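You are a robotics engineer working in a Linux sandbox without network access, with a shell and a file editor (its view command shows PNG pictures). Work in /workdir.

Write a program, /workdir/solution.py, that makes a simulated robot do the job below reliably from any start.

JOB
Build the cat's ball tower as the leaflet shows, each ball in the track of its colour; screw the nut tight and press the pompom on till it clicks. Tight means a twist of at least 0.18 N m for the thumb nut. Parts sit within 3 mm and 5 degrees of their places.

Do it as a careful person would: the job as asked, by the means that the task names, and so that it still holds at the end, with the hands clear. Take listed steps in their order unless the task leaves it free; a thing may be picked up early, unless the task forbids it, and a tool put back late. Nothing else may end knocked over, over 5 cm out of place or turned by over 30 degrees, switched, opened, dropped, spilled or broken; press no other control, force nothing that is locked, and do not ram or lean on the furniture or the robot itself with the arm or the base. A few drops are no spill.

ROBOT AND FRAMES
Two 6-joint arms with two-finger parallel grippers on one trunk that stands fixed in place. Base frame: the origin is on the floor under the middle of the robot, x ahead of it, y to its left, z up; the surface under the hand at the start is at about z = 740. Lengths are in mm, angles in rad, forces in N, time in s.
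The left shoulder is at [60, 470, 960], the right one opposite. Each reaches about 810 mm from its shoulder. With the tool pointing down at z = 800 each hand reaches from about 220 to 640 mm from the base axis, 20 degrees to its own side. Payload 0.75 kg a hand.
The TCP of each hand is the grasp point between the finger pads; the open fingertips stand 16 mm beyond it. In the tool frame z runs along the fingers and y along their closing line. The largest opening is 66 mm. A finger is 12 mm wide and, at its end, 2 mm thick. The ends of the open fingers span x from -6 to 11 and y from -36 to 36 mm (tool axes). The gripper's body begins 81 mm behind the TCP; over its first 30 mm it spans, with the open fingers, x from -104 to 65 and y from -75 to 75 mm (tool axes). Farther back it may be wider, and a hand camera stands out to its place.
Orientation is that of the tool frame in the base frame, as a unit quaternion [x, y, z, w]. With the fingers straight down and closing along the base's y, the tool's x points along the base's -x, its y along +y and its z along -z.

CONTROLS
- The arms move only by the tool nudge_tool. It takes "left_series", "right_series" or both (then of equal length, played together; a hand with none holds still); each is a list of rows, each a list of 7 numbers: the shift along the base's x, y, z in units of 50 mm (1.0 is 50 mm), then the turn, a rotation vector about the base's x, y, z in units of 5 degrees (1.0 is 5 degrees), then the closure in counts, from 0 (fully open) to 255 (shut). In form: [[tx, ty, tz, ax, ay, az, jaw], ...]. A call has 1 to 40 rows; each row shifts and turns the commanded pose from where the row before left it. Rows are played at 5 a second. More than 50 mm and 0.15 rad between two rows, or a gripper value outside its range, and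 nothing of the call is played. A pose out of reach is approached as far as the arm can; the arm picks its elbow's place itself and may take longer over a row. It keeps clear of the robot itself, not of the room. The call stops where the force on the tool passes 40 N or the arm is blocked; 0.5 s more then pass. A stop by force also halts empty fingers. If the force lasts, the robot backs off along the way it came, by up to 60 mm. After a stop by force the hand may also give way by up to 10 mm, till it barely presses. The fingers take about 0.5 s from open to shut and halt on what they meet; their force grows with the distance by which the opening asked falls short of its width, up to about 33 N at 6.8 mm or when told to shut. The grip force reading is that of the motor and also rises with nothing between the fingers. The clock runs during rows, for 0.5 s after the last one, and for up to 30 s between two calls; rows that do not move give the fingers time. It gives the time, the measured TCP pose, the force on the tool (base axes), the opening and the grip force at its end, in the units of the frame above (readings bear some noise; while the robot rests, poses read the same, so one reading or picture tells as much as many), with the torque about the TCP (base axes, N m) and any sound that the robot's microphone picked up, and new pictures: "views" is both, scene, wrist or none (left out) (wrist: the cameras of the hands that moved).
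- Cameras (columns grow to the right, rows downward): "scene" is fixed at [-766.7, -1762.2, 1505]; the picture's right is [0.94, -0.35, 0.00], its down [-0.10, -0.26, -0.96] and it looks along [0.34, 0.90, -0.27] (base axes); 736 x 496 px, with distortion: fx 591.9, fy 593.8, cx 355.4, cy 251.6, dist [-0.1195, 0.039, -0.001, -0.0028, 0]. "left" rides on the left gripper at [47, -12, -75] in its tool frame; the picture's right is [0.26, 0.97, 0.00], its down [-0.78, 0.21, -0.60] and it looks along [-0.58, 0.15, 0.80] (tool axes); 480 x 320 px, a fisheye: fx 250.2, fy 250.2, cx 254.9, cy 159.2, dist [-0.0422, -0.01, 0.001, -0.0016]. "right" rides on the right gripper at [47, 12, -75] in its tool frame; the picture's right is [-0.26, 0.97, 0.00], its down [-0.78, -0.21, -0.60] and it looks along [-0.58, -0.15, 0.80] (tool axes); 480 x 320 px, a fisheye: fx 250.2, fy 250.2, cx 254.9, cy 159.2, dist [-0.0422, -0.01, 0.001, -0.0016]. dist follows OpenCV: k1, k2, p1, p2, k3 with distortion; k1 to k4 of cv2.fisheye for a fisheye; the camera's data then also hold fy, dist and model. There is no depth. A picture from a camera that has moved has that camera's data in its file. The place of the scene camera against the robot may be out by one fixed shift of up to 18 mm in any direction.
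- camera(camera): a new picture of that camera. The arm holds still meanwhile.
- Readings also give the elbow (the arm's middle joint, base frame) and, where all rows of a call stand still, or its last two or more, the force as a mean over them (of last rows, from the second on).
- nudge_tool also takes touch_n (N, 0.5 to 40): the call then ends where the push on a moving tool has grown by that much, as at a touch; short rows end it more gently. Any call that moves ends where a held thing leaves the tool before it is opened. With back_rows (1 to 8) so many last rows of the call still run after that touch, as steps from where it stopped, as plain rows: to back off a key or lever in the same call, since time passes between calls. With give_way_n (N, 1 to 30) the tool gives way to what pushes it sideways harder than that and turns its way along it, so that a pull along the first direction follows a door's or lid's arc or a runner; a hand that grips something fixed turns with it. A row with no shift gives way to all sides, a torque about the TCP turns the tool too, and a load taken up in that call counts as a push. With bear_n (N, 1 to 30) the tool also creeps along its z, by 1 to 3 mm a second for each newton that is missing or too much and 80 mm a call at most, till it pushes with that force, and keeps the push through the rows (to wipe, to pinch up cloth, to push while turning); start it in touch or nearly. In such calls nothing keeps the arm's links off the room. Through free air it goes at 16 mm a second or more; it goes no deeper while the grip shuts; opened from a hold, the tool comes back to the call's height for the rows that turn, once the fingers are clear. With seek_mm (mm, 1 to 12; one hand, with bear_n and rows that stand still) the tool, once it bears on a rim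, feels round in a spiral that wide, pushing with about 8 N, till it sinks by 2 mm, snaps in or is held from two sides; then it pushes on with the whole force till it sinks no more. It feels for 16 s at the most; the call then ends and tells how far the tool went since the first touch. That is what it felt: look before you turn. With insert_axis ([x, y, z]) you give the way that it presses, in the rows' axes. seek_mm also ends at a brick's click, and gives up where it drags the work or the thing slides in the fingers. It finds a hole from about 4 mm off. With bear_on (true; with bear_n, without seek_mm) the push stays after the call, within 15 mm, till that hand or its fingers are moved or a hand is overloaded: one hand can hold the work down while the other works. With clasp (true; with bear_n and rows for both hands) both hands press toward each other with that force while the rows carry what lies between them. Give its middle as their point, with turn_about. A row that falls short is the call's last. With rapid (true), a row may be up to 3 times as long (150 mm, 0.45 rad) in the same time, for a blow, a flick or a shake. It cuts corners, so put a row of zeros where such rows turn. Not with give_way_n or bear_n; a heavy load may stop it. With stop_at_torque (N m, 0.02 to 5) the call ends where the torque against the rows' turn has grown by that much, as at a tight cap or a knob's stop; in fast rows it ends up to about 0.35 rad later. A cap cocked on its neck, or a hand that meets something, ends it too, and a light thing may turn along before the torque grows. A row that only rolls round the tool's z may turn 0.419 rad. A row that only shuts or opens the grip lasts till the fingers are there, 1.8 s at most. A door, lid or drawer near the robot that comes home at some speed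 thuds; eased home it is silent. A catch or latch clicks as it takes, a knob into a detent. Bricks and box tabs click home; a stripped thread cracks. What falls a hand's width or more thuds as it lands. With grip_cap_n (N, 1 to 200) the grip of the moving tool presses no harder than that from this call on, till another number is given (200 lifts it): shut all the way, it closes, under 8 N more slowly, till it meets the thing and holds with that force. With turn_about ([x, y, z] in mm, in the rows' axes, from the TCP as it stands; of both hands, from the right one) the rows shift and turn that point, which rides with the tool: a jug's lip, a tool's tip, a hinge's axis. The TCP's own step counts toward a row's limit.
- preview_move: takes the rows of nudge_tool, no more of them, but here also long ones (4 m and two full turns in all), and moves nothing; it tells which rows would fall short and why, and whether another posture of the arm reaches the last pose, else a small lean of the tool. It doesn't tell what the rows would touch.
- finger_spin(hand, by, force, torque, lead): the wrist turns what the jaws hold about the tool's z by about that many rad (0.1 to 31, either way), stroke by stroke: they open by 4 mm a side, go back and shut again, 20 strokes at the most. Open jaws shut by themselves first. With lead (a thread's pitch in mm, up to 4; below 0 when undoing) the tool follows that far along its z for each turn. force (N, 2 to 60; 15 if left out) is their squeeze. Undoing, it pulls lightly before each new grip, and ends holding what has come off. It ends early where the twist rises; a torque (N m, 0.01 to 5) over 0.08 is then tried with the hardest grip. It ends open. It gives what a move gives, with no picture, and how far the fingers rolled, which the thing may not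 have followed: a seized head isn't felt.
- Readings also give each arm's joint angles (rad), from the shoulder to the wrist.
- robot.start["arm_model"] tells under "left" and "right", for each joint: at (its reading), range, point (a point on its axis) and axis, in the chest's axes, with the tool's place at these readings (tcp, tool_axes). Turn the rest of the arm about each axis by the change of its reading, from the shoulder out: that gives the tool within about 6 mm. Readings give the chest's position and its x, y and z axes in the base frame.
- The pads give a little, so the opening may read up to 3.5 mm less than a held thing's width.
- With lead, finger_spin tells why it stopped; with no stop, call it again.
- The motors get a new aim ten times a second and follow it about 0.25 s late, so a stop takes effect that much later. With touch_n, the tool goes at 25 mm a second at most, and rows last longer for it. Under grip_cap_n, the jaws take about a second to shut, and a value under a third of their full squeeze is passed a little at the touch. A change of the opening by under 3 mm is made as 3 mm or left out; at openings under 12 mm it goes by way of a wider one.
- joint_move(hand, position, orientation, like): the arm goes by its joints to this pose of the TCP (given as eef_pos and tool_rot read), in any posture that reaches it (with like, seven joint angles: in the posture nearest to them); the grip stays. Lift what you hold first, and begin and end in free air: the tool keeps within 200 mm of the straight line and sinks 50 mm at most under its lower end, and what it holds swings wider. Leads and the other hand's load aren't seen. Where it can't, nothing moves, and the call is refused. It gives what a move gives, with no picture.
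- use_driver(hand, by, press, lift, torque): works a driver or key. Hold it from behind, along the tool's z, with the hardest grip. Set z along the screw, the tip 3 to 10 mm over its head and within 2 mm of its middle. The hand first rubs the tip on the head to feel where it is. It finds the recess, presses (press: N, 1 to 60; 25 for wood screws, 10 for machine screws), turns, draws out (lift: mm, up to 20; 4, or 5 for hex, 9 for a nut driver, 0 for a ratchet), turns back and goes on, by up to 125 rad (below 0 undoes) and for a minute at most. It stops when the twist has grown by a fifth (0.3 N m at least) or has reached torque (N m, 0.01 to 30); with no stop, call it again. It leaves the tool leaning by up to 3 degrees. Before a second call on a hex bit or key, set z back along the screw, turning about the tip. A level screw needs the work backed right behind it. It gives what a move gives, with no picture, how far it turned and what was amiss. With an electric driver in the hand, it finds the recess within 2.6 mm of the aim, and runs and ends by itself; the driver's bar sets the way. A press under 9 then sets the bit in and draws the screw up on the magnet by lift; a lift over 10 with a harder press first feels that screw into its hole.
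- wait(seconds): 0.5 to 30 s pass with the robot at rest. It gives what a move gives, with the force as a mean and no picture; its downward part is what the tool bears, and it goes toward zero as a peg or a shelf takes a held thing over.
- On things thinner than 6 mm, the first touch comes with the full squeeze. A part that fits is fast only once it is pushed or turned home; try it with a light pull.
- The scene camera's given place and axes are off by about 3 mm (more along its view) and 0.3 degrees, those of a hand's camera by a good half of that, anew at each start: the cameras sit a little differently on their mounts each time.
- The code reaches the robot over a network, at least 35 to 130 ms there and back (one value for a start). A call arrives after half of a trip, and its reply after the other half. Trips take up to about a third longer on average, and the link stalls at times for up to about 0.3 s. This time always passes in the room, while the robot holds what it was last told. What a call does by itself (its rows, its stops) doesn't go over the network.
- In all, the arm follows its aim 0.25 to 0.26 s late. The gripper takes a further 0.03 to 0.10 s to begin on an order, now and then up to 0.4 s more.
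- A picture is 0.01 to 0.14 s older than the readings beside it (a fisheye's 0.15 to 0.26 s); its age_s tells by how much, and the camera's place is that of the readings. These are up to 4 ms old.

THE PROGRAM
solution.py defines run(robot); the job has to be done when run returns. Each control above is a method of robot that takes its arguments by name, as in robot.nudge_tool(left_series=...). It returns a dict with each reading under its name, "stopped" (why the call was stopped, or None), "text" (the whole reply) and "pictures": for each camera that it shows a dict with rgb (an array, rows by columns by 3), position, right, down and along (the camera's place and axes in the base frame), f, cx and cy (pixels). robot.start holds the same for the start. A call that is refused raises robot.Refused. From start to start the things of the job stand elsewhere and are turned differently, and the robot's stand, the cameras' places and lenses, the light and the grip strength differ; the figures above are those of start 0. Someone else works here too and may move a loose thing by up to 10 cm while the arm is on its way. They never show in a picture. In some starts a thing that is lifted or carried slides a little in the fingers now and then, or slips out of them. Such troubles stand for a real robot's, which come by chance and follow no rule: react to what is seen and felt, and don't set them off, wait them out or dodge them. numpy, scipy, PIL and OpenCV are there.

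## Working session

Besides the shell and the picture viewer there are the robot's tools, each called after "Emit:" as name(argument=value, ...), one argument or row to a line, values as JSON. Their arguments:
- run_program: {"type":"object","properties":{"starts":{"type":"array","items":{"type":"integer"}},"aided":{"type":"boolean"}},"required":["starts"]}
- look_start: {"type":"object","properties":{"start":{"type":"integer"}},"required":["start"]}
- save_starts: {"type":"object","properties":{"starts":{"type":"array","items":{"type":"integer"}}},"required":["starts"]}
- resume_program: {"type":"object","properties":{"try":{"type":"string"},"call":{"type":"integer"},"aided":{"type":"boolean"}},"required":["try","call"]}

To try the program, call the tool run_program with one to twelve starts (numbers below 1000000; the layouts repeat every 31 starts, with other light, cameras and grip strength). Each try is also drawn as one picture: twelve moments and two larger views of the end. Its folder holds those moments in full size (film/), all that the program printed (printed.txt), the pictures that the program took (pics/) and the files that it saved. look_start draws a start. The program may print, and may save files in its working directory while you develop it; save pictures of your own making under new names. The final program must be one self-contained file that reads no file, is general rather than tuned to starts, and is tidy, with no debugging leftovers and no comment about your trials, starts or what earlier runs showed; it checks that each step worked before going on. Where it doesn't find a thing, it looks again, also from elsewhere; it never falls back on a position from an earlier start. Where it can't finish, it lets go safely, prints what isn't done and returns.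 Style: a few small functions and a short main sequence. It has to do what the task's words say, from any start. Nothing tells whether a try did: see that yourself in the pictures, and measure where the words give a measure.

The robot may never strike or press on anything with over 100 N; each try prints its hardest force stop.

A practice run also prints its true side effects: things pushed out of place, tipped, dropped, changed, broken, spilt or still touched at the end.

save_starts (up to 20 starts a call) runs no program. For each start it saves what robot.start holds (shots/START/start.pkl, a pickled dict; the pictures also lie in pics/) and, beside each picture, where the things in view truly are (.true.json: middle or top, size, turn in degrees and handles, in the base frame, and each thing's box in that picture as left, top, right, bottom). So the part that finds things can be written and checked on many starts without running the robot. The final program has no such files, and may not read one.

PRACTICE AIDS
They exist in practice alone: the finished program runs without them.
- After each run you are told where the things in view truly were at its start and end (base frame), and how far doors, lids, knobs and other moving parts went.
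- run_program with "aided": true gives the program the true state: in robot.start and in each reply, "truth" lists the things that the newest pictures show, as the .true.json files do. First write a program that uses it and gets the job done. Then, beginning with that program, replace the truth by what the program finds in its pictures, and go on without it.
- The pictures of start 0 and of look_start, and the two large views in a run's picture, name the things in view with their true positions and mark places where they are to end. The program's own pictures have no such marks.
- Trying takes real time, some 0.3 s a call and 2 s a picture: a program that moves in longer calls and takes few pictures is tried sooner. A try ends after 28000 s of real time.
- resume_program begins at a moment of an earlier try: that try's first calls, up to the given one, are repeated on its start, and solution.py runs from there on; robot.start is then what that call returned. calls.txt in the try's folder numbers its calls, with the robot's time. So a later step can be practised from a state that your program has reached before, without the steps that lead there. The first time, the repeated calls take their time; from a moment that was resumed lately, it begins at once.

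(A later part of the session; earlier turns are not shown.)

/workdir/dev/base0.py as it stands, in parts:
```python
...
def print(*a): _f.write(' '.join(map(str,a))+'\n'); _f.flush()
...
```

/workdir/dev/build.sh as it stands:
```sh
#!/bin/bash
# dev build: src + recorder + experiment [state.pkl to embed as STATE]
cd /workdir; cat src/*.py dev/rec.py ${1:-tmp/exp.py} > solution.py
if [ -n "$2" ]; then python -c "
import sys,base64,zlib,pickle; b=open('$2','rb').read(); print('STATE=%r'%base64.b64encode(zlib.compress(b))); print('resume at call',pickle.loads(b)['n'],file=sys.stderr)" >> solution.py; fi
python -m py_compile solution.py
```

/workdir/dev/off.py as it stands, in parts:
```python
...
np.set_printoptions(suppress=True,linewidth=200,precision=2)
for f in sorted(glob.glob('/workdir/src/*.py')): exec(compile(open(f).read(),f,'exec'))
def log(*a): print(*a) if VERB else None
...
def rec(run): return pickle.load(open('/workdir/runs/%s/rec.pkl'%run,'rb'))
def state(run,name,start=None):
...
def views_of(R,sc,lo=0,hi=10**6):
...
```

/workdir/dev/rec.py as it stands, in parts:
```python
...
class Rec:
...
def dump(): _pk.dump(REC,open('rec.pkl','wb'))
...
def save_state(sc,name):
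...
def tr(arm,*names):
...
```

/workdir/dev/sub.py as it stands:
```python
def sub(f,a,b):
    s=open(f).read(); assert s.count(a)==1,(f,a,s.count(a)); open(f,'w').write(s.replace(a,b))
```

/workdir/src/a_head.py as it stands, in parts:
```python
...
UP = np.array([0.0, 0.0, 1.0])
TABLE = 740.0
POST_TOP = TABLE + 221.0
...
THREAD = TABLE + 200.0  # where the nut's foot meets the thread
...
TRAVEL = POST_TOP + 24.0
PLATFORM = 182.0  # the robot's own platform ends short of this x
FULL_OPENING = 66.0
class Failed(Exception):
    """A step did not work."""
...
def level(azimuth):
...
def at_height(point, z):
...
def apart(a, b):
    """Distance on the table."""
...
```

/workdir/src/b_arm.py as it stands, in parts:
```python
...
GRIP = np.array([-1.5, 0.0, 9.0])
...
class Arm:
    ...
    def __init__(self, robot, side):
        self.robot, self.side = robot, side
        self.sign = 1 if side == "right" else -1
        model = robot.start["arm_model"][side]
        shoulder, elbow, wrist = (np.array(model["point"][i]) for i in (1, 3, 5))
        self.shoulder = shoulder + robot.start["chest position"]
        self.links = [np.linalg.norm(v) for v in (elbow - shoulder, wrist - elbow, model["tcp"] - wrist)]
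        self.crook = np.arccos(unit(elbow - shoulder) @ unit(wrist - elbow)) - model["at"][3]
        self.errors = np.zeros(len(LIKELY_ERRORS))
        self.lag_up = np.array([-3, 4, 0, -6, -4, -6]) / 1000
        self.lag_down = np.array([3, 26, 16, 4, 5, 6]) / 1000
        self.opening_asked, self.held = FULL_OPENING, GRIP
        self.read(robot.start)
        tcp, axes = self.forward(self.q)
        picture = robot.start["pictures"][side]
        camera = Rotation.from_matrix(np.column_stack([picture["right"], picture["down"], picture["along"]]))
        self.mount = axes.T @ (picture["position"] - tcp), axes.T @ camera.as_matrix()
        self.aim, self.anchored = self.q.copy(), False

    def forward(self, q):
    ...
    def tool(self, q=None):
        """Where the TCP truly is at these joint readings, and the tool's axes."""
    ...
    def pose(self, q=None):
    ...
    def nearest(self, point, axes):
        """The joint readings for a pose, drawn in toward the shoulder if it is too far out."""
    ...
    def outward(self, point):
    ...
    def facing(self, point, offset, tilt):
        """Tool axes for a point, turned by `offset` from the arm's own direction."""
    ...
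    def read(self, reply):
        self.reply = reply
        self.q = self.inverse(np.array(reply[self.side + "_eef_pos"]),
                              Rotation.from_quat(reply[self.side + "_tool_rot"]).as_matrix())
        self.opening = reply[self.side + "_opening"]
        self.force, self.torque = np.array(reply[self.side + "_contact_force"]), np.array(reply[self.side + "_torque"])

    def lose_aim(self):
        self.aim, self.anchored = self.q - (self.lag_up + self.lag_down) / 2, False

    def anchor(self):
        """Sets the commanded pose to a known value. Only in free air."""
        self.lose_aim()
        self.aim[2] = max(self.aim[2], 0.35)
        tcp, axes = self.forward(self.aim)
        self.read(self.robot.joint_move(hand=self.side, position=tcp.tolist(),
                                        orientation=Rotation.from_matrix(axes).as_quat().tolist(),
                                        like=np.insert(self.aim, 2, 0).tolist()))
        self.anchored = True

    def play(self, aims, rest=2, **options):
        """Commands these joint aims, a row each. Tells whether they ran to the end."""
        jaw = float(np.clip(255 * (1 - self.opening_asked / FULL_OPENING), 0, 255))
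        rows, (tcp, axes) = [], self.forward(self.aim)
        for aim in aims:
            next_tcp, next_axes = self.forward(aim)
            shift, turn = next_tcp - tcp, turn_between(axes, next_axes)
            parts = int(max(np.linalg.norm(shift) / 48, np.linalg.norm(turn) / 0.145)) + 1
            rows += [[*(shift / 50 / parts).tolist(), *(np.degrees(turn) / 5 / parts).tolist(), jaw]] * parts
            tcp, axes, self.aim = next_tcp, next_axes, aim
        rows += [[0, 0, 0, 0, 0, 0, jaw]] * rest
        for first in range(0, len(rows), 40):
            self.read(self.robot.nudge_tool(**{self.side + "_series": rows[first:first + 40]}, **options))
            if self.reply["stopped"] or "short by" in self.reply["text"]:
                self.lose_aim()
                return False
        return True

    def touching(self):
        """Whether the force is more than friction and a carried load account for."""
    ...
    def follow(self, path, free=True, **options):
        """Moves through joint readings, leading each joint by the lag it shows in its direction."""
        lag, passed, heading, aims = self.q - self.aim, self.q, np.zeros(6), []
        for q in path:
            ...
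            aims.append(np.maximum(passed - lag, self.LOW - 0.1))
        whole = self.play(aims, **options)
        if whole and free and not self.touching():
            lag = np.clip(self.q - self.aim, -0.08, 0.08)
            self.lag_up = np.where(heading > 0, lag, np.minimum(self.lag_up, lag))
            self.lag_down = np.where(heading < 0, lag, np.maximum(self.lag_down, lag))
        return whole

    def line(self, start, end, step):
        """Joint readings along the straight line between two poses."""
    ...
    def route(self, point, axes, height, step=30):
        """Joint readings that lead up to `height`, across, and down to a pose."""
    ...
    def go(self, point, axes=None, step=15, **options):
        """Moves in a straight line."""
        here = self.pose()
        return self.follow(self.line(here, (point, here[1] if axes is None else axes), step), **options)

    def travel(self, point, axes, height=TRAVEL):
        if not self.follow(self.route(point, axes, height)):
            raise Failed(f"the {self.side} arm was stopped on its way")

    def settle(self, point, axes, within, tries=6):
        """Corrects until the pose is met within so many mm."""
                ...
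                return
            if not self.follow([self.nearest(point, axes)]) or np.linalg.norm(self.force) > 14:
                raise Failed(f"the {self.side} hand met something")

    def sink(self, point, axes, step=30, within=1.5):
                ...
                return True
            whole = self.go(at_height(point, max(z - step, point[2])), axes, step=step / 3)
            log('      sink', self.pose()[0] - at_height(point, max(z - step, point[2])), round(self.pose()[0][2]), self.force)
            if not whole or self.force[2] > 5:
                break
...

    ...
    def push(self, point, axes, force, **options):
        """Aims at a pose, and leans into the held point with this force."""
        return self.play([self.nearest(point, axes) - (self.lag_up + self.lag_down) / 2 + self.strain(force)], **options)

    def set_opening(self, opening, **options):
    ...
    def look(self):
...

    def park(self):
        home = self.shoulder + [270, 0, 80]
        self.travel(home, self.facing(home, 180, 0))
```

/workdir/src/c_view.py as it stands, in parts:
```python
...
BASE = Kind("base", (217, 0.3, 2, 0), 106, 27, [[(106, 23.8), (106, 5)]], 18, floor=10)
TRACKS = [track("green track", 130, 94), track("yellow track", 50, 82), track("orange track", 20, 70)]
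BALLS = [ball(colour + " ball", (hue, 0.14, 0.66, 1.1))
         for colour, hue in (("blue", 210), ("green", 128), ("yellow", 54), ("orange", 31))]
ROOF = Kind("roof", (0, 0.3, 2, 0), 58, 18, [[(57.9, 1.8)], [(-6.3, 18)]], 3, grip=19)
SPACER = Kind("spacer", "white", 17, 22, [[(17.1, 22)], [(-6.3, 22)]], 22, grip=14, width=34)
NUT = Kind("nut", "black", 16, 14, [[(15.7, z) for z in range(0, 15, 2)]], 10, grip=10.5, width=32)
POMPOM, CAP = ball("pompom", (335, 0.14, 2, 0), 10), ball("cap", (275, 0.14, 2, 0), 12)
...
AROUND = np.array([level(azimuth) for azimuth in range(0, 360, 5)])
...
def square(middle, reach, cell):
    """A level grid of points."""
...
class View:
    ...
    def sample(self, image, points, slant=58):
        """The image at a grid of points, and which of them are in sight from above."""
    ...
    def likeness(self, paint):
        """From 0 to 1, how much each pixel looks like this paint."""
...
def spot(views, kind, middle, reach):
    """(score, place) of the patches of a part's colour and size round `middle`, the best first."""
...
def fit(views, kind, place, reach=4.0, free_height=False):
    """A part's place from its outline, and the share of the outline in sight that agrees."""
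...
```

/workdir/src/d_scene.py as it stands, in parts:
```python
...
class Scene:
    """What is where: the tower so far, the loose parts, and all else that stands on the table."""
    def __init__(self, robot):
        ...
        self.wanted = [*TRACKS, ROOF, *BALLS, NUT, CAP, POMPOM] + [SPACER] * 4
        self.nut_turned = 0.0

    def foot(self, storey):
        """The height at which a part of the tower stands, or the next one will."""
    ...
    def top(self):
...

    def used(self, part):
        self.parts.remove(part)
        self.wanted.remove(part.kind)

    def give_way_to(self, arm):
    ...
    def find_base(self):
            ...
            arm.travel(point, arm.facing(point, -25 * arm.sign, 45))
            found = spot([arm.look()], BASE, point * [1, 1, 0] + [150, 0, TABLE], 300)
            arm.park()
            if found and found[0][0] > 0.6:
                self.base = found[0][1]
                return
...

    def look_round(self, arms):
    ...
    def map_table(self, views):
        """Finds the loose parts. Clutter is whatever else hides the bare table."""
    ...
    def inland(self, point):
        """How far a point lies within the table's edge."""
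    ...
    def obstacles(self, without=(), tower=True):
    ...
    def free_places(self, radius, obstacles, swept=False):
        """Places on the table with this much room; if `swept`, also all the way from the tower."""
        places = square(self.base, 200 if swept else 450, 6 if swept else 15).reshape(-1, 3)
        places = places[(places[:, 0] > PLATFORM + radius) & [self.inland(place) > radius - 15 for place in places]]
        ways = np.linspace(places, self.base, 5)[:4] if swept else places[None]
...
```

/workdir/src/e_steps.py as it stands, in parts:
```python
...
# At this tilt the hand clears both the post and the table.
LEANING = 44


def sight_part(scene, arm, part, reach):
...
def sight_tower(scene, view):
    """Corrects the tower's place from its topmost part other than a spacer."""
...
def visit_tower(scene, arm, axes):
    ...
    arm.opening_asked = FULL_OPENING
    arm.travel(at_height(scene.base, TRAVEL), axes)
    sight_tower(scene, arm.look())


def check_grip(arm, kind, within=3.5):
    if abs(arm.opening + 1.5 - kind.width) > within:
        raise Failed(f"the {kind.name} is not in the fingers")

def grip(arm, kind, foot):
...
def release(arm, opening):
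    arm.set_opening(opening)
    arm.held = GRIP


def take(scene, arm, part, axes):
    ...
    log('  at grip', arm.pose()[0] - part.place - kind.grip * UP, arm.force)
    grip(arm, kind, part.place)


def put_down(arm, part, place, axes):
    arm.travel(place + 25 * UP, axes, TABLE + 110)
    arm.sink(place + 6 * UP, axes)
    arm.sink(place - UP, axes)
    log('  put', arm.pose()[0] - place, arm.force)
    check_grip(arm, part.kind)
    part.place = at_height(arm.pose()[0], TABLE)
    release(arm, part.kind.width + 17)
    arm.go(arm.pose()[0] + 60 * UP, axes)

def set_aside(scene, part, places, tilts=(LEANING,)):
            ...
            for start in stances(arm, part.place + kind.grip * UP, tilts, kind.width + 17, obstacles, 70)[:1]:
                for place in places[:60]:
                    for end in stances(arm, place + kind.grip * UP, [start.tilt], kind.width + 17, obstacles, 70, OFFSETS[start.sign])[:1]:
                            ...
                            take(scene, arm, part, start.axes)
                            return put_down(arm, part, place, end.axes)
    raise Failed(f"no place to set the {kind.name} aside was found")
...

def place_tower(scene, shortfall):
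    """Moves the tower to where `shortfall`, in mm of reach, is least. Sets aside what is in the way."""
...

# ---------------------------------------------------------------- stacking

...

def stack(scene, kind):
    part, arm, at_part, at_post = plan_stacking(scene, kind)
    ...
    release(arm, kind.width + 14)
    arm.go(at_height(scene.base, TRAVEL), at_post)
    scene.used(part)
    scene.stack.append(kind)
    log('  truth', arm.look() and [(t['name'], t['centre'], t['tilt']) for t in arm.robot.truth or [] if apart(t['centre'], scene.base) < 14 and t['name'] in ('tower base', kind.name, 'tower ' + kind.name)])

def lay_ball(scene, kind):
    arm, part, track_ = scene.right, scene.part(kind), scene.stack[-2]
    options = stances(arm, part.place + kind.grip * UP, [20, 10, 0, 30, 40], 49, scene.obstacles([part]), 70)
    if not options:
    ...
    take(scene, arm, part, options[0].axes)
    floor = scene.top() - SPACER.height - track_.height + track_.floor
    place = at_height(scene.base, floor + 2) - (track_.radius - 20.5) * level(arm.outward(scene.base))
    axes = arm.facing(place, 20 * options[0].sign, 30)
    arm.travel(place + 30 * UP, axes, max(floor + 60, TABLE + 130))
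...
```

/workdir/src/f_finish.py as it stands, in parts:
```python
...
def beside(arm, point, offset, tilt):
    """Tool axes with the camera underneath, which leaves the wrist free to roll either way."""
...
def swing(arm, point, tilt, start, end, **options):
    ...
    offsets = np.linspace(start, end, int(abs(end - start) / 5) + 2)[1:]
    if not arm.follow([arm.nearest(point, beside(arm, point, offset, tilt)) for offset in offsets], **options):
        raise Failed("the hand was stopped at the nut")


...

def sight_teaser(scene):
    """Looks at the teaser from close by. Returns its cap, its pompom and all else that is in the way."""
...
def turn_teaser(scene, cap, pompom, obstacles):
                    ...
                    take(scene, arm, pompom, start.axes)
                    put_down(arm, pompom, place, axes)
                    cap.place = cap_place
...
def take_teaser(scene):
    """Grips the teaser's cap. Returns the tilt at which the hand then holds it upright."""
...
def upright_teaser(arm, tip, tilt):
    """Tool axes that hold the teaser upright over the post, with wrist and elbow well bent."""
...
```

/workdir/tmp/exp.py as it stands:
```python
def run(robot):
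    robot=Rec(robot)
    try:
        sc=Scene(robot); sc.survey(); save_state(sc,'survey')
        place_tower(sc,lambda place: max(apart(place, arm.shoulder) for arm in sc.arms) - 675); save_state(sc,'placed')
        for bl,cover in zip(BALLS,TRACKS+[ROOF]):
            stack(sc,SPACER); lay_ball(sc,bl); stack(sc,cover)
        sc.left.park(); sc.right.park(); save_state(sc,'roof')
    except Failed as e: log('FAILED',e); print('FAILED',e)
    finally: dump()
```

```bash
cd /workdir; cat > tmp/a3.py <<'E'
exec(open('/workdir/dev/off.py').read())
for run in ('013_start8','013_start1'):
    R=rec(run); sc=state(run,'roof'); V=views_of(R,sc,45)
    seq=sc.stack; 
    for v in V:
        v.arm.q=v.q; p,ax=v.arm.tool(v.q); p=p+ax@GRIP
        if apart(p,sc.base)<15 and abs(p[2]-TRAVEL)<8 and R[v.n][2][v.arm.side+'_opening']>40:
            n=sum(1 for t in R[v.n][2]['truth'] if 'centre' in t and apart(t['centre'],sc.base)<14 and 'tower' in t['name'] or 'track' in t['name'] and apart(t['centre'],sc.base)<14)
            out=[]
            for st in range(1,9):
                z=TABLE+sum(k.height for k in seq[:st]); pl,sh=fit([v],seq[st],at_height(sc.base,z),3,True)
                out.append('%d:%.2f(%.0f,%.0f)'%(st,sh,apart(pl,sc.base),pl[2]-z) if sh>0.15 else '%d:-'%st)
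            print(v.n,v.arm.side,n,' '.join(out))
E
python tmp/a3.py
```

```text
56 right 1 1:0.44(1,-20) 2:- 3:0.41(3,-4) 4:0.25(7,-5) 5:0.24(2,14) 6:- 7:0.24(7,-18) 8:-
60 left 1 1:0.49(0,-29) 2:- 3:0.25(3,13) 4:0.17(2,-1) 5:0.21(4,-17) 6:- 7:0.19(8,30) 8:-
112 left 2 1:0.74(1,2) 2:- 3:0.74(1,-40) 4:0.43(1,3) 5:0.33(2,8) 6:0.32(4,-7) 7:0.27(4,4) 8:-
143 left 3 1:0.27(3,-2) 2:0.83(0,1) 3:0.21(0,5) 4:0.23(3,-6) 5:0.21(3,9) 6:- 7:0.19(8,27) 8:-
146 left 3 1:0.58(4,-28) 2:0.89(0,1) 3:0.48(4,-36) 4:0.33(2,-6) 5:0.29(2,-19) 6:0.20(6,-15) 7:0.18(2,2) 8:-
182 left 4 1:0.78(0,45) 2:0.67(0,1) 3:0.78(0,3) 4:0.25(4,-11) 5:0.78(0,-39) 6:0.17(4,-2) 7:0.27(0,-12) 8:-
205 right 4 1:0.74(2,44) 2:0.75(1,1) 3:0.74(2,2) 4:0.23(4,-8) 5:0.73(2,-40) 6:- 7:0.30(7,-38) 8:-
231 right 5 1:0.70(3,28) 2:0.55(2,13) 3:0.73(3,-13) 4:0.74(2,1) 5:0.69(3,-55) 6:0.49(2,20) 7:0.41(4,18) 8:-
235 left 5 1:0.60(5,31) 2:0.70(3,12) 3:0.57(4,-10) 4:0.79(1,1) 5:0.47(3,-21) 6:0.84(4,-7) 7:0.37(5,17) 8:-
278 right 6 1:0.43(6,-52) 2:0.60(2,12) 3:0.70(2,43) 4:0.70(2,1) 5:0.71(2,1) 6:0.70(6,-8) 7:0.39(5,18) 8:-
304 right 7 1:0.39(11,-40) 2:0.21(2,17) 3:0.43(7,-29) 4:0.55(5,9) 5:0.72(3,-6) 6:0.54(1,1) 7:0.48(3,-11) 8:0.60(5,6)
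307 right 7 1:0.40(13,-43) 2:0.16(2,18) 3:0.47(5,-5) 4:0.73(2,13) 5:0.71(3,-4) 6:0.77(3,2) 7:0.39(2,9) 8:0.47(3,0)
335 right 8 1:0.26(9,-49) 2:- 3:0.34(6,-28) 4:0.60(2,13) 5:0.70(2,44) 6:0.56(3,2) 7:0.69(2,2) 8:0.50(6,5)
354 left 8 1:0.38(4,16) 2:0.24(4,16) 3:0.38(3,4) 4:0.64(3,11) 5:0.69(1,44) 6:0.65(1,2) 7:0.68(1,2) 8:0.56(5,6)
381 left 9 1:- 2:0.26(3,-10) 3:0.38(10,-7) 4:0.52(4,14) 5:0.38(10,-47) 6:0.52(2,2) 7:0.79(3,-0) 8:0.85(0,1)
47 left 1 1:0.39(1,-21) 2:- 3:0.28(6,36) 4:0.30(2,-8) 5:0.29(6,-6) 6:0.19(2,4) 7:0.19(4,26) 8:-
81 left 2 1:0.70(1,4) 2:- 3:0.69(1,-38) 4:0.42(1,-8) 5:0.42(1,-25) 6:0.30(1,4) 7:0.22(2,-10) 8:-
103 left 2 1:0.69(1,4) 2:- 3:0.69(1,-38) 4:0.42(1,-9) 5:0.41(1,-21) 6:0.26(1,3) 7:0.20(2,-7) 8:-
134 left 3 1:0.35(5,-35) 2:0.75(1,1) 3:0.30(4,19) 4:0.28(2,-9) 5:0.31(4,-22) 6:0.29(6,-13) 7:0.20(2,-30) 8:-
138 left 3 1:0.39(5,-21) 2:0.77(1,0) 3:0.38(5,-61) 4:0.26(2,-9) 5:0.22(2,-13) 6:0.18(1,12) 7:0.18(6,30) 8:-
167 left 4 1:0.74(1,43) 2:0.67(1,0) 3:0.74(1,1) 4:0.25(3,-11) 5:0.76(1,-41) 6:- 7:0.20(1,-4) 8:-
192 right 4 1:0.62(2,46) 2:0.75(2,0) 3:0.61(2,4) 4:- 5:0.61(2,-38) 6:- 7:0.30(6,-31) 8:-
217 right 5 1:0.49(4,16) 2:0.64(2,13) 3:0.49(4,-26) 4:0.65(1,1) 5:0.29(2,35) 6:0.43(2,19) 7:0.39(3,13) 8:-
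221 left 5 1:0.57(4,22) 2:0.74(3,10) 3:0.53(4,-11) 4:0.85(0,0) 5:0.53(4,-49) 6:0.85(3,-8) 7:0.35(4,17) 8:-
249 left 6 1:0.65(1,77) 2:0.36(1,1) 3:0.72(1,44) 4:0.59(0,0) 5:0.72(1,2) 6:0.58(4,-7) 7:0.33(5,23) 8:-
268 right 6 1:0.67(2,86) 2:0.68(1,12) 3:0.66(2,44) 4:0.69(1,0) 5:0.66(2,2) 6:0.69(5,-8) 7:0.44(3,4) 8:-
294 right 7 1:0.30(10,-24) 2:0.25(2,15) 3:0.65(3,37) 4:0.52(4,10) 5:0.60(3,-5) 6:0.57(1,1) 7:0.42(2,-16) 8:0.59(6,5)
298 left 7 1:0.24(11,-59) 2:- 3:0.70(3,34) 4:0.83(3,12) 5:0.74(3,-6) 6:0.85(1,1) 7:0.35(2,11) 8:0.52(1,-4)
324 left 8 1:0.28(11,-54) 2:- 3:0.34(6,-21) 4:0.57(3,12) 5:0.68(1,46) 6:0.57(2,3) 7:0.68(1,4) 8:0.52(5,6)
348 left 8 1:0.30(10,-58) 2:- 3:0.37(3,7) 4:0.66(4,11) 5:0.68(0,44) 6:0.66(1,1) 7:0.68(0,2) 8:0.57(4,5)
371 left 9 1:- 2:0.19(2,3) 3:0.16(6,-0) 4:0.50(4,14) 5:0.20(10,-57) 6:0.49(3,2) 7:0.82(5,-3) 8:0.86(1,1)
```

```bash
cd /workdir; cat > tmp/a3.py <<'E'
exec(open('/workdir/dev/off.py').read())
for run in ('013_start8','013_start1'):
    R=rec(run); sc=state(run,'roof'); V=views_of(R,sc,45)
    seq=sc.stack; 
    for v in V:
        v.arm.q=v.q; p,ax=v.arm.tool(v.q); p=p+ax@GRIP
        if apart(p,sc.base)<15 and abs(p[2]-TRAVEL)<8 and R[v.n][2][v.arm.side+'_opening']>40:
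            n=sum(1 for t in R[v.n][2]['truth'] if 'centre' in t and apart(t['centre'],sc.base)<14 and 'tower' in t['name'] or 'track' in t['name'] and apart(t['centre'],sc.base)<14)
            out=[]
            for st in (n-1,n):
                if st>8: continue
                z=TABLE+sum(k.height for k in seq[:st]); f=spot([v],seq[st],at_height(sc.base,z),12)
                out.append('%s:%s'%(seq[st].name[:6],[(round(float(a),2),round(apart(b,sc.base))) for a,b in f]))
            for i in range(4):
                if 2*i+2>n or 2*i+3<n: continue
                tk=seq[2*i]; z=TABLE+sum(k.height for k in seq[:2*i])+tk.floor
                f=spot([v],BALLS[i],at_height(sc.base,z),tk.radius)
                out.append('%s:%s'%(BALLS[i].name[:8],[(round(float(a),2),round(apart(b,sc.base)-tk.radius+20.5)) for a,b in f]))
            print(v.n,v.arm.side,n,' '.join(out))
E
python tmp/a3.py
```

```text
56 right 1 base:[(1.0, 9), (1.0, 9), (1.0, 0), (1.0, 9), (1.0, 9)] spacer:[]
60 left 1 base:[(1.0, 9)] spacer:[]
112 left 2 spacer:[(0.44, 5)] green :[] blue bal:[(0.95, 2)]
143 left 3 green :[(0.99, 0)] spacer:[] blue bal:[]
146 left 3 green :[(1.0, 8)] spacer:[] blue bal:[]
182 left 4 spacer:[(0.32, 4)] yellow:[] green ba:[(0.38, -42)]
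205 right 4 spacer:[(0.72, 5)] yellow:[] green ba:[(1.0, 1), (0.43, -45), (0.35, -43)]
231 right 5 yellow:[(1.0, 7), (1.0, 7), (1.0, 0), (1.0, 7)] spacer:[] green ba:[]
235 left 5 yellow:[(1.0, 10), (1.0, 7), (1.0, 7), (1.0, 0), (1.0, 7)] spacer:[] green ba:[]
278 right 6 spacer:[(0.55, 6)] orange:[] yellow b:[(0.99, -1)]
304 right 7 orange:[(1.0, 6), (1.0, 6), (1.0, 0), (1.0, 6), (1.0, 12)] spacer:[] yellow b:[]
307 right 7 orange:[(1.0, 6), (1.0, 8), (1.0, 6), (1.0, 0), (1.0, 6), (1.0, 6)] spacer:[] yellow b:[]
335 right 8 spacer:[(0.74, 0)] roof:[] orange b:[]
354 left 8 spacer:[(0.56, 4)] roof:[] orange b:[(0.96, 3)]
381 left 9 roof:[(1.0, 7), (1.0, 5), (1.0, 7), (1.0, 5), (1.0, 0), (1.0, 5), (1.0, 5), (1.0, 7)] orange b:[]
47 left 1 base:[(0.98, 9)] spacer:[]
81 left 2 spacer:[(0.49, 5)] green :[] blue bal:[]
103 left 2 spacer:[(0.55, 5)] green :[] blue bal:[(0.94, 2)]
134 left 3 green :[(1.0, 11), (1.0, 8), (1.0, 8), (1.0, 0), (1.0, 11), (1.0, 8)] spacer:[] blue bal:[]
138 left 3 green :[(1.0, 11)] spacer:[] blue bal:[]
167 left 4 spacer:[(0.58, 3)] yellow:[] green ba:[(0.31, -42)]
192 right 4 spacer:[(0.41, 5)] yellow:[] green ba:[(0.98, 3), (0.6, -42), (0.5, -44), (0.39, 6), (0.39, -32), (0.32, 9)]
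217 right 5 yellow:[(1.0, 7)] spacer:[] green ba:[]
221 left 5 yellow:[(1.0, 7)] spacer:[] green ba:[]
249 left 6 spacer:[(0.5, 4)] orange:[] yellow b:[]
268 right 6 spacer:[(0.58, 3)] orange:[] yellow b:[(0.98, -1)]
294 right 7 orange:[(0.99, 8)] spacer:[] yellow b:[]
298 left 7 orange:[(1.0, 8), (1.0, 6), (1.0, 6), (1.0, 0), (1.0, 6)] spacer:[] yellow b:[]
324 left 8 spacer:[(0.58, 4)] roof:[] orange b:[]
348 left 8 spacer:[(0.53, 2)] roof:[] orange b:[(0.96, 3)]
371 left 9 roof:[(1.0, 7), (1.0, 5), (1.0, 5), (1.0, 0), (1.0, 5), (1.0, 7), (1.0, 5), (1.0, 7)] orange b:[]
```

```bash
cd /workdir; cat > tmp/a3.py <<'E'
exec(open('/workdir/dev/off.py').read())
def shows(view, kind, place):
    values, seen = view.sample(view.likeness(kind.paint), (place + kind.face * UP + 0.7 * kind.radius * AROUND)[None])
    return round(float((values * seen).sum() / max(seen.sum(),1)),2), int(seen.sum())
for run in ('013_start8','013_start1'):
    R=rec(run); sc=state(run,'roof'); V=views_of(R,sc,45)
    seq=sc.stack+[NUT]; 
    for v in V:
        v.arm.q=v.q; p,ax=v.arm.tool(v.q); p=p+ax@GRIP
        if apart(p,sc.base)<15 and abs(p[2]-TRAVEL)<8 and R[v.n][2][v.arm.side+'_opening']>40:
            n=sum(1 for t in R[v.n][2]['truth'] if 'centre' in t and apart(t['centre'],sc.base)<14 and 'tower' in t['name'] or 'track' in t['name'] and apart(t['centre'],sc.base)<14)
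            out=[]
            for st in (n-1,n):
                z=TABLE+sum(k.height for k in seq[:st]) if st<9 else THREAD
                out.append('%s:%s'%(seq[st].name[:6],shows(v,seq[st],at_height(sc.base,z))))
            print(v.n,v.arm.side,n,' '.join(out))
R=rec('017_start8'); sc=state('017_start8','screw'); 
for v in views_of(R,sc): 
    v.arm.q=v.q; p,ax=v.arm.tool(v.q); p=p+ax@GRIP
    if apart(p,sc.base)<15: print(v.n,p,shows(v,NUT,at_height(sc.base,THREAD)))
E
python tmp/a3.py | head -50
```

```text
56 right 1 base:(1.0, 69) spacer:(0.05, 72)
60 left 1 base:(1.0, 72) spacer:(0.0, 72)
112 left 2 spacer:(0.8, 72) green :(0.0, 72)
143 left 3 green :(1.0, 50) spacer:(0.0, 72)
146 left 3 green :(1.0, 72) spacer:(0.11, 72)
182 left 4 spacer:(0.88, 72) yellow:(0.0, 52)
205 right 4 spacer:(0.87, 72) yellow:(0.0, 64)
231 right 5 yellow:(1.0, 49) spacer:(0.05, 72)
235 left 5 yellow:(1.0, 59) spacer:(0.08, 72)
278 right 6 spacer:(0.81, 72) orange:(0.0, 72)
304 right 7 orange:(1.0, 50) spacer:(0.0, 72)
307 right 7 orange:(1.0, 65) spacer:(0.0, 72)
335 right 8 spacer:(0.87, 72) roof:(0.0, 54)
354 left 8 spacer:(0.86, 72) roof:(0.0, 72)
381 left 9 roof:(1.0, 48) nut:(0.0, 72)
47 left 1 base:(1.0, 72) spacer:(0.0, 72)
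81 left 2 spacer:(0.79, 72) green :(0.0, 53)
103 left 2 spacer:(0.78, 72) green :(0.0, 68)
134 left 3 green :(1.0, 50) spacer:(0.05, 72)
138 left 3 green :(1.0, 71) spacer:(0.09, 72)
167 left 4 spacer:(0.85, 72) yellow:(0.0, 53)
192 right 4 spacer:(0.79, 72) yellow:(0.0, 68)
217 right 5 yellow:(1.0, 48) spacer:(0.03, 72)
221 left 5 yellow:(1.0, 68) spacer:(0.09, 72)
249 left 6 spacer:(0.87, 72) orange:(0.0, 56)
268 right 6 spacer:(0.85, 72) orange:(0.0, 68)
294 right 7 orange:(1.0, 51) spacer:(0.0, 72)
298 left 7 orange:(1.0, 65) spacer:(0.0, 72)
324 left 8 spacer:(0.86, 72) roof:(0.0, 56)
348 left 8 spacer:(0.86, 72) roof:(0.0, 65)
371 left 9 roof:(1.0, 48) nut:(0.0, 72)
2 [461.28 -68.43 980.59] (0.0, 72)
14 [461.12 -64.93 976.8 ] (0.55, 68)
22 [459.16 -70.38 980.15] (0.98, 72)
23 [459.26 -70.28 980.34] (0.98, 72)
30 [460.83 -68.03 950.15] (0.0, 0)
```

```bash
cd /workdir; cp -r src tmp/src_before_main; cat > tmp/p1.py <<'E'
exec(open('/workdir/dev/sub.py').read())
B,D,S,F,C=['/workdir/src/'+n for n in('b_arm.py','d_scene.py','e_steps.py','f_finish.py','c_view.py')]
# ---- arm
sub(B,'''        self.opening_asked, self.held = FULL_OPENING, GRIP
        self.read''','''        self.opening_asked, self.held, self.load, self.sounds = FULL_OPENING, GRIP, None, []
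        self.read''')
sub(B,'''np.array(reply[self.side + "_torque"])
''','''np.array(reply[self.side + "_torque"])
        if reply.get("heard"):
            self.sounds.append(str(reply["heard"]))
''')
sub(B,'''"""Commands these joint aims, a row each. Tells whether they ran to the end."""''','''"""Commands these joint aims, a row each."""''')
sub(B,'''                self.lose_aim()
                return False
        return True
''','''                self.lose_aim()
                raise Failed(f"the {self.side} arm was stopped")
''')
sub(B,'''        whole = self.play(aims, **options)
        if whole and free and not self.touching():''','''        self.play(aims, **options)
        if free and not self.touching():''')
sub(B,'''np.maximum(self.lag_down, lag))
        return whole
''','''np.maximum(self.lag_down, lag))
''')
sub(B,'''        return self.follow(self.line(here,''','''        self.follow(self.line(here,''')
sub(B,'''        if not self.follow(self.route(point, axes, height)):
            raise Failed(f"the {self.side} arm was stopped on its way")
''','''        self.follow(self.route(point, axes, height))
''')
sub(B,'''            if not self.follow([self.nearest(point, axes)]) or np.linalg.norm(self.force) > 14:''','''            self.follow([self.nearest(point, axes)])
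            if np.linalg.norm(self.force) > 14:''')
sub(B,'''            whole = self.go(at_height''','''            self.go(at_height''')
sub(B,'''            if not whole or self.force[2] > 5:''','''            if self.force[2] > 5:''')
sub(B,'''        return self.play([self.nearest(point, axes) - (self''','''        self.play([self.nearest(point, axes) - (self''')
sub(B,'''        self.aim, self.anchored = self.q.copy(), False
''','''        self.aim = self.q.copy()
''')
sub(B,'''        self.aim, self.anchored = self.q - (self.lag_up + self.lag_down) / 2, False
''','''        self.aim = self.q - (self.lag_up + self.lag_down) / 2
''')
sub(B,'''        self.anchored = True
''','')
sub(B,'''    def park(self):
        home = self.shoulder + [270, 0, 80]
        self.travel(home, self.facing(home, 180, 0))''','''    def park(self):
        home = self.shoulder + [270, 0, 80]
        self.travel(home, self.facing(home, 180, 0))''')
# ---- scene
sub(D,'''    def used(self, part):
        self.parts.remove(part)
        self.wanted.remove(part.kind)
''','''    def add(self, kind):
        self.wanted.remove(kind)
        if kind not in BALLS:
            self.stack.append(kind)

    def channel(self):
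        """The radius and the floor height of the channel under the topmost spacer."""
        kind = self.stack[-2]
        return kind.radius - 20.5, self.foot(len(self.stack) - 2) + kind.floor

    def shows_in_place(self, view, kind):
        """Whether a picture shows the next part in its place on the tower."""
        if kind in BALLS:
            radius, floor = self.channel()
            return any(score > 0.62 and abs(apart(place, self.base) - radius) < 8
                       for score, place in spot([view], kind, at_height(self.base, floor), radius + 10))
        ring = at_height(self.base, self.top() + kind.face) + 0.7 * kind.radius * AROUND
        values, seen = view.sample(view.likeness(kind.paint), ring[None])
        return (values * seen).sum() > 0.45 * seen.sum()
''')
sub(D,'''        self.nut_turned = 0.0
''','''        self.nut_turned, self.clicked = 0.0, False
''')
sub(D,'''        places = square(self.base, 200 if swept else 450, 6 if swept else 15).reshape(-1, 3)
        places = places[(places[:, 0] > PLATFORM + radius) & [self.inland(place) > radius - 15 for place in places]]''',
'''        places = square(self.base, 200 if swept else 450, 6 if swept else 9).reshape(-1, 3)
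        places = places[(places[:, 0] > PLATFORM + radius) & [self.inland(place) > 0.6 * radius + 15 for place in places]]''')
# ---- steps
sub(S,'''    arm.travel(at_height(scene.base, TRAVEL), axes)
    sight_tower(scene, arm.look())
''','''    arm.travel(at_height(scene.base, TRAVEL), axes)
    view = arm.look()
    sight_tower(scene, view)
    return view
''')
sub(S,'''def check_grip(arm, kind, within=3.5):
    if abs(arm.opening + 1.5 - kind.width) > within:
''','''def holds(arm, kind, within=3.5):
    return abs(arm.opening + 1.5 - kind.width) < within


def check_grip(arm, kind, within=3.5):
    if not holds(arm, kind, within):
''')
sub(S,'''    arm.set_opening(opening)
    arm.held = GRIP
''','''    arm.held, arm.load = GRIP, None
    arm.set_opening(opening)
''')
sub(S,'''    grip(arm, kind, part.place)


def put_down(arm, part, place, axes):
    arm.travel(place + 25 * UP, axes, TABLE + 110)''','''    grip(arm, kind, part.place)
    arm.load = part, axes, arm.held
    scene.parts.remove(part)


def put_down(scene, arm, place, axes, height=TRAVEL):
    part, _, arm.held = arm.load
    arm.travel(place + 25 * UP, axes, height)''')
sub(S,'''    part.place = at_height(arm.pose()[0], TABLE)
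    release(''','''    part.place = at_height(arm.pose()[0], TABLE)
    scene.parts.append(part)
    release(''')
sub(S,'''return put_down(arm, part, place, end.axes)''','''return put_down(scene, arm, place, end.axes)''')
sub(F,'''put_down(arm, pompom, place, axes)''','''put_down(scene, arm, place, axes)''')
s=open(S).read()
a=s.index('def place_tower'); b=s.index('# ---------------------------------------------------------------- stacking')
s=s[:a]+'''def shortfall(scene, place):
    """By how much a place for the tower is too far out for the farther arm."""
    return max(apart(place, arm.shoulder) for arm in scene.arms) - REACH


def in_the_way(scene, place, points, radius):
    """Which parts of this radius, standing at these points, the base would meet on its way to a place."""
    way = np.linspace(scene.base, place, 5)[1:, None]
    return np.linalg.norm(way - points, axis=2).min(0) < BASE.radius + radius


def place_tower(scene):
    """Brings the tower within easy reach of both arms. Sets aside the small parts that are in the way."""
    if shortfall(scene, scene.base) <= 0:
        return
    small = [part for part in scene.parts if part.kind in (SPACER, ROOF, NUT)]
    spots = {part: scene.free_places(part.kind.radius + 5, scene.obstacles([part])) for part in small}

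    def to_clear(place):
        return {part: spots[part][~in_the_way(scene, place, spots[part], part.kind.radius + 16)]
                for part in small if in_the_way(scene, place, part.place, part.kind.radius + 7)}

    def cost(place):
        moves = [np.linalg.norm(free - part.place, axis=1).min(initial=1e4) for part, free in to_clear(place).items()]
        return max(shortfall(scene, place) + 12, 0) + apart(place, scene.base) / 20 + 12 * len(moves) + sum(moves) / 30

    places = scene.free_places(BASE.radius, scene.obstacles(small, tower=False), swept=True)
    place = min([scene.base, *places], key=cost)
    log('place tower', place - scene.base, shortfall(scene, scene.base), shortfall(scene, place), [p.kind.name for p in to_clear(place)])
    for part in sorted(to_clear(place), key=lambda part: -part.kind.radius):
        free = scene.free_places(part.kind.radius + 5, scene.obstacles([part]))
        set_aside(scene, part, free[~in_the_way(scene, place, free, part.kind.radius + 16)])
    if place is not scene.base:
        slide_base(scene, place)


'''+s[b:]
s=s.replace('''LEANING = 44
''','''LEANING = 44
REACH = 675  # from the shoulder, as far as an arm follows its aim well at the post's top
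''')
open(S,'w').write(s)
sub(S,'''    arm.go(at_height(scene.base, TRAVEL), at_post)
    scene.used(part)
    scene.stack.append(kind)
    log('  truth', arm.look() and [(t['name']''','''    arm.go(at_height(scene.base, TRAVEL), at_post)
    check_in_place(scene, arm, kind)
    log('  truth', [(t['name']''')
sub(S,'''def stack(scene, kind):''','''def check_in_place(scene, arm, kind):
    if not scene.shows_in_place(arm.look(), kind):
        raise Failed(f"the {kind.name} is not seen in its place")


def stack(scene, kind):''')
sub(S,'''    arm, part, track_ = scene.right, scene.part(kind), scene.stack[-2]
''','''    arm, part = scene.right, scene.part(kind)
''')
sub(S,'''    floor = scene.top() - SPACER.height - track_.height + track_.floor
    place = at_height(scene.base, floor + 2) - (track_.radius - 20.5) * level(arm.outward(scene.base))
''','''    radius, floor = scene.channel()
    place = at_height(scene.base, floor + 2) - radius * level(arm.outward(scene.base))
''')
sub(S,'''    arm.look()
    scene.used(part)
''','''    check_in_place(scene, arm, kind)
''')
sub(F,'''    if not arm.follow([arm.nearest(point, beside(arm, point, offset, tilt)) for offset in offsets], **options):
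        raise Failed("the hand was stopped at the nut")
''','''    arm.follow([arm.nearest(point, beside(arm, point, offset, tilt)) for offset in offsets], **options)
''')
open(F,'a').write('''

def touch_down(arm, point, axes):
    """Sets the held cap lightly on the post, and returns the height at which it comes to rest."""
    arm.go(at_height(arm.pose()[0], POST_TOP + 10), axes)
    arm.settle(at_height(point, POST_TOP + 8), axes, 0.7)
    for force in (2, 4, 6, 7):
        arm.push(at_height(point, arm.pose()[0][2] - 3), axes, -force * UP)
    log('  touch', (arm.pose()[0] - at_height(point, POST_TOP)).round(1), arm.force, arm.opening)
    check_grip(arm, CAP)
    return arm.pose()[0][2]


def find_socket(scene, arm, axes):
    """Feels round until the post's tip enters the cap, which then sinks deeper than it does beside the socket."""
    beside_it = touch_down(arm, scene.base + 7 * level(arm.outward(scene.base) + 90), axes)
    rings = [radius * level(arm.outward(scene.base) + 180 + angle) for radius, first, step in SOCKET_RINGS
             for angle in range(first, 360, step)]
    for shift in rings:
        if touch_down(arm, scene.base + shift, axes) < beside_it - 4:
            log('  socket', shift)
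            return
    raise Failed("the cap's socket was not found")


def fit_teaser(scene):
    arm = scene.right
    if scene.clicked:
        return
    visit_tower(scene, arm, arm.facing(scene.base, 25, LEANING))
    tilt = take_teaser(scene)
    axes = upright_teaser(arm, at_height(scene.base, POST_TOP), tilt)
    arm.travel(at_height(scene.base, POST_TOP + 16), axes, POST_TOP + 40)
    check_grip(arm, CAP)
    log('  truth', tilt, arm.q, arm.pose()[0], scene.base, tr(arm, 'teaser', 'base'))
    find_socket(scene, arm, axes)
    seat, arm.sounds = arm.pose()[0], []
    for force in range(9, 34, 3):
        arm.push(at_height(seat, arm.pose()[0][2] - 1), axes, -force * UP)
        log('  press', force, (arm.pose()[0] - seat).round(1), arm.force, arm.opening, arm.sounds)
        scene.clicked = any("snap" in sound or "click" in sound for sound in arm.sounds)
        if scene.clicked or arm.pose()[0][2] < seat[2] - 7:
            break
    arm.push(arm.pose()[0], axes, 0 * UP)
    if not scene.clicked:
        raise Failed("the teaser did not click")
    release(arm, CAP.width + 20)
    arm.go(arm.pose()[0] - 70 * axes[:, 2], axes)
    arm.go(arm.pose()[0] + 50 * UP, axes)
    log('  truth', tr(arm, 'teaser', 'base', 'nut'))
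''')
sub(F,'''def sight_teaser(scene):''','''SOCKET_RINGS = [(0, 0, 360), (2.4, 0, 60), (4.2, 30, 60), (4.8, 0, 60), (6.4, 15, 30)]  # radius, first angle, step


def sight_teaser(scene):''')
open('/workdir/src/g_main.py','w').write('''

# ---------------------------------------------------------------- the job

def clear_hand(scene, arm):
    """Lays back what a hand still holds, and takes it out of the way."""
    if arm.load and holds(arm, arm.load[0].kind):
        part, axes, _ = arm.load
        put_down(scene, arm, part.place, axes, POST_TOP + 40)
    elif arm.opening_asked == 0:
        release(arm, min(arm.opening + 16, FULL_OPENING))
    arm.go(at_height(arm.pose()[0], max(arm.pose()[0][2], TRAVEL + 30)))
    arm.anchor()
    arm.park()


def clear_hands(scene):
    for arm in sorted(scene.arms, key=lambda arm: apart(arm.pose()[0], arm.shoulder + [270, 0, 0]), reverse=True):
        for _ in range(3):
            try:
                clear_hand(scene, arm)
                break
            except (Failed, arm.robot.Refused) as trouble:
                print(f"While clearing the hands: {trouble}.")
                log('CLEAR', trouble)


def look_again(scene):
    """Maps the table anew. Returns pictures of the tower from two sides."""
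    views = [visit_tower(scene, scene.right, scene.right.facing(scene.base, offset, LEANING)) for offset in (25, -25)]
    scene.right.park()
    scene.map_table(scene.look_round(scene.arms))
    return views


def attempt(scene, step, *kinds):
    """Carries out a step. After a mishap it clears the hands, looks round and tries again."""
    for tries in range(5):
        try:
            views = look_again(scene) if tries and step is not Scene.survey else []
            if not any(scene.shows_in_place(view, kind) for view in views for kind in kinds):
                step(scene, *kinds)
            break
        except (Failed, scene.left.robot.Refused) as trouble:
            print(f"Mishap: {trouble}.")
            log('MISHAP', trouble)
            clear_hands(scene)
    else:
        raise Failed(step.__name__.replace("_", " ") + "".join(" " + kind.name for kind in kinds))
    for kind in kinds:
        scene.add(kind)


def build(scene):
    attempt(scene, Scene.survey)
    save_state(scene, 'survey')
    attempt(scene, place_tower)
    for ball_kind, cover in zip(BALLS, [*TRACKS, ROOF]):
        attempt(scene, stack, SPACER)
        attempt(scene, lay_ball, ball_kind)
        attempt(scene, stack, cover)
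    save_state(scene, 'roof')
    attempt(scene, stack, NUT)
    save_state(scene, 'nut')
    attempt(scene, screw_nut)
    save_state(scene, 'tight')
    attempt(scene, fit_teaser)
    clear_hands(scene)
''')
open('/workdir/tmp/exp.py','w').write('''def run(robot):
    robot=Rec(robot)
    try:
        build(Scene(robot)); log('DONE'); print('DONE',robot.n)
    except Failed as e: log('FAILED',e); print('FAILED',e)
    finally: dump()
''')
E
python tmp/p1.py && dev/build.sh && cat > tmp/a1.py <<'E'
exec(open('/workdir/dev/off.py').read()); import time
def set_aside(sc,part,places):
    d=np.linalg.norm(places-part.place,axis=1); print('aside',part.kind.name,part.place.round(),len(places),d.min() if len(d) else None); part.place=places[d.argmin()]
def slide_base(sc,p): print('slide',p)
for r in ('013_start13','013_start8'):
    sc=state(r,'survey'); sc.nut_turned=0; t=time.time(); place_tower(sc); print(time.time()-t)
E
python tmp/a1.py
```

```text
place tower [-84.  60.   0.] 86.77766905140777 -14.606889734249307 ['roof', 'spacer', 'spacer']
aside roof [463.  84. 740.] 375 87.5430324072804
aside spacer [435. -18. 740.] 1526 111.2779370201709
aside spacer [424. -80. 740.] 1512 176.922436704046
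slide [508.75 -14.5  740.  ]
0.9589762687683105
place tower [-24.  24.   0.] 19.341617942497237 -14.282275423834676 []
slide [457.28 -57.74 740.  ]
0.5036532878875732
```

```bash
cd /workdir; python - <<'E'
exec(open('/workdir/dev/sub.py').read())
sub('/workdir/src/e_steps.py','for place in places[:60]:','for place in places[:300:3]:')
E
dev/build.sh
```

```text
(no output)
```

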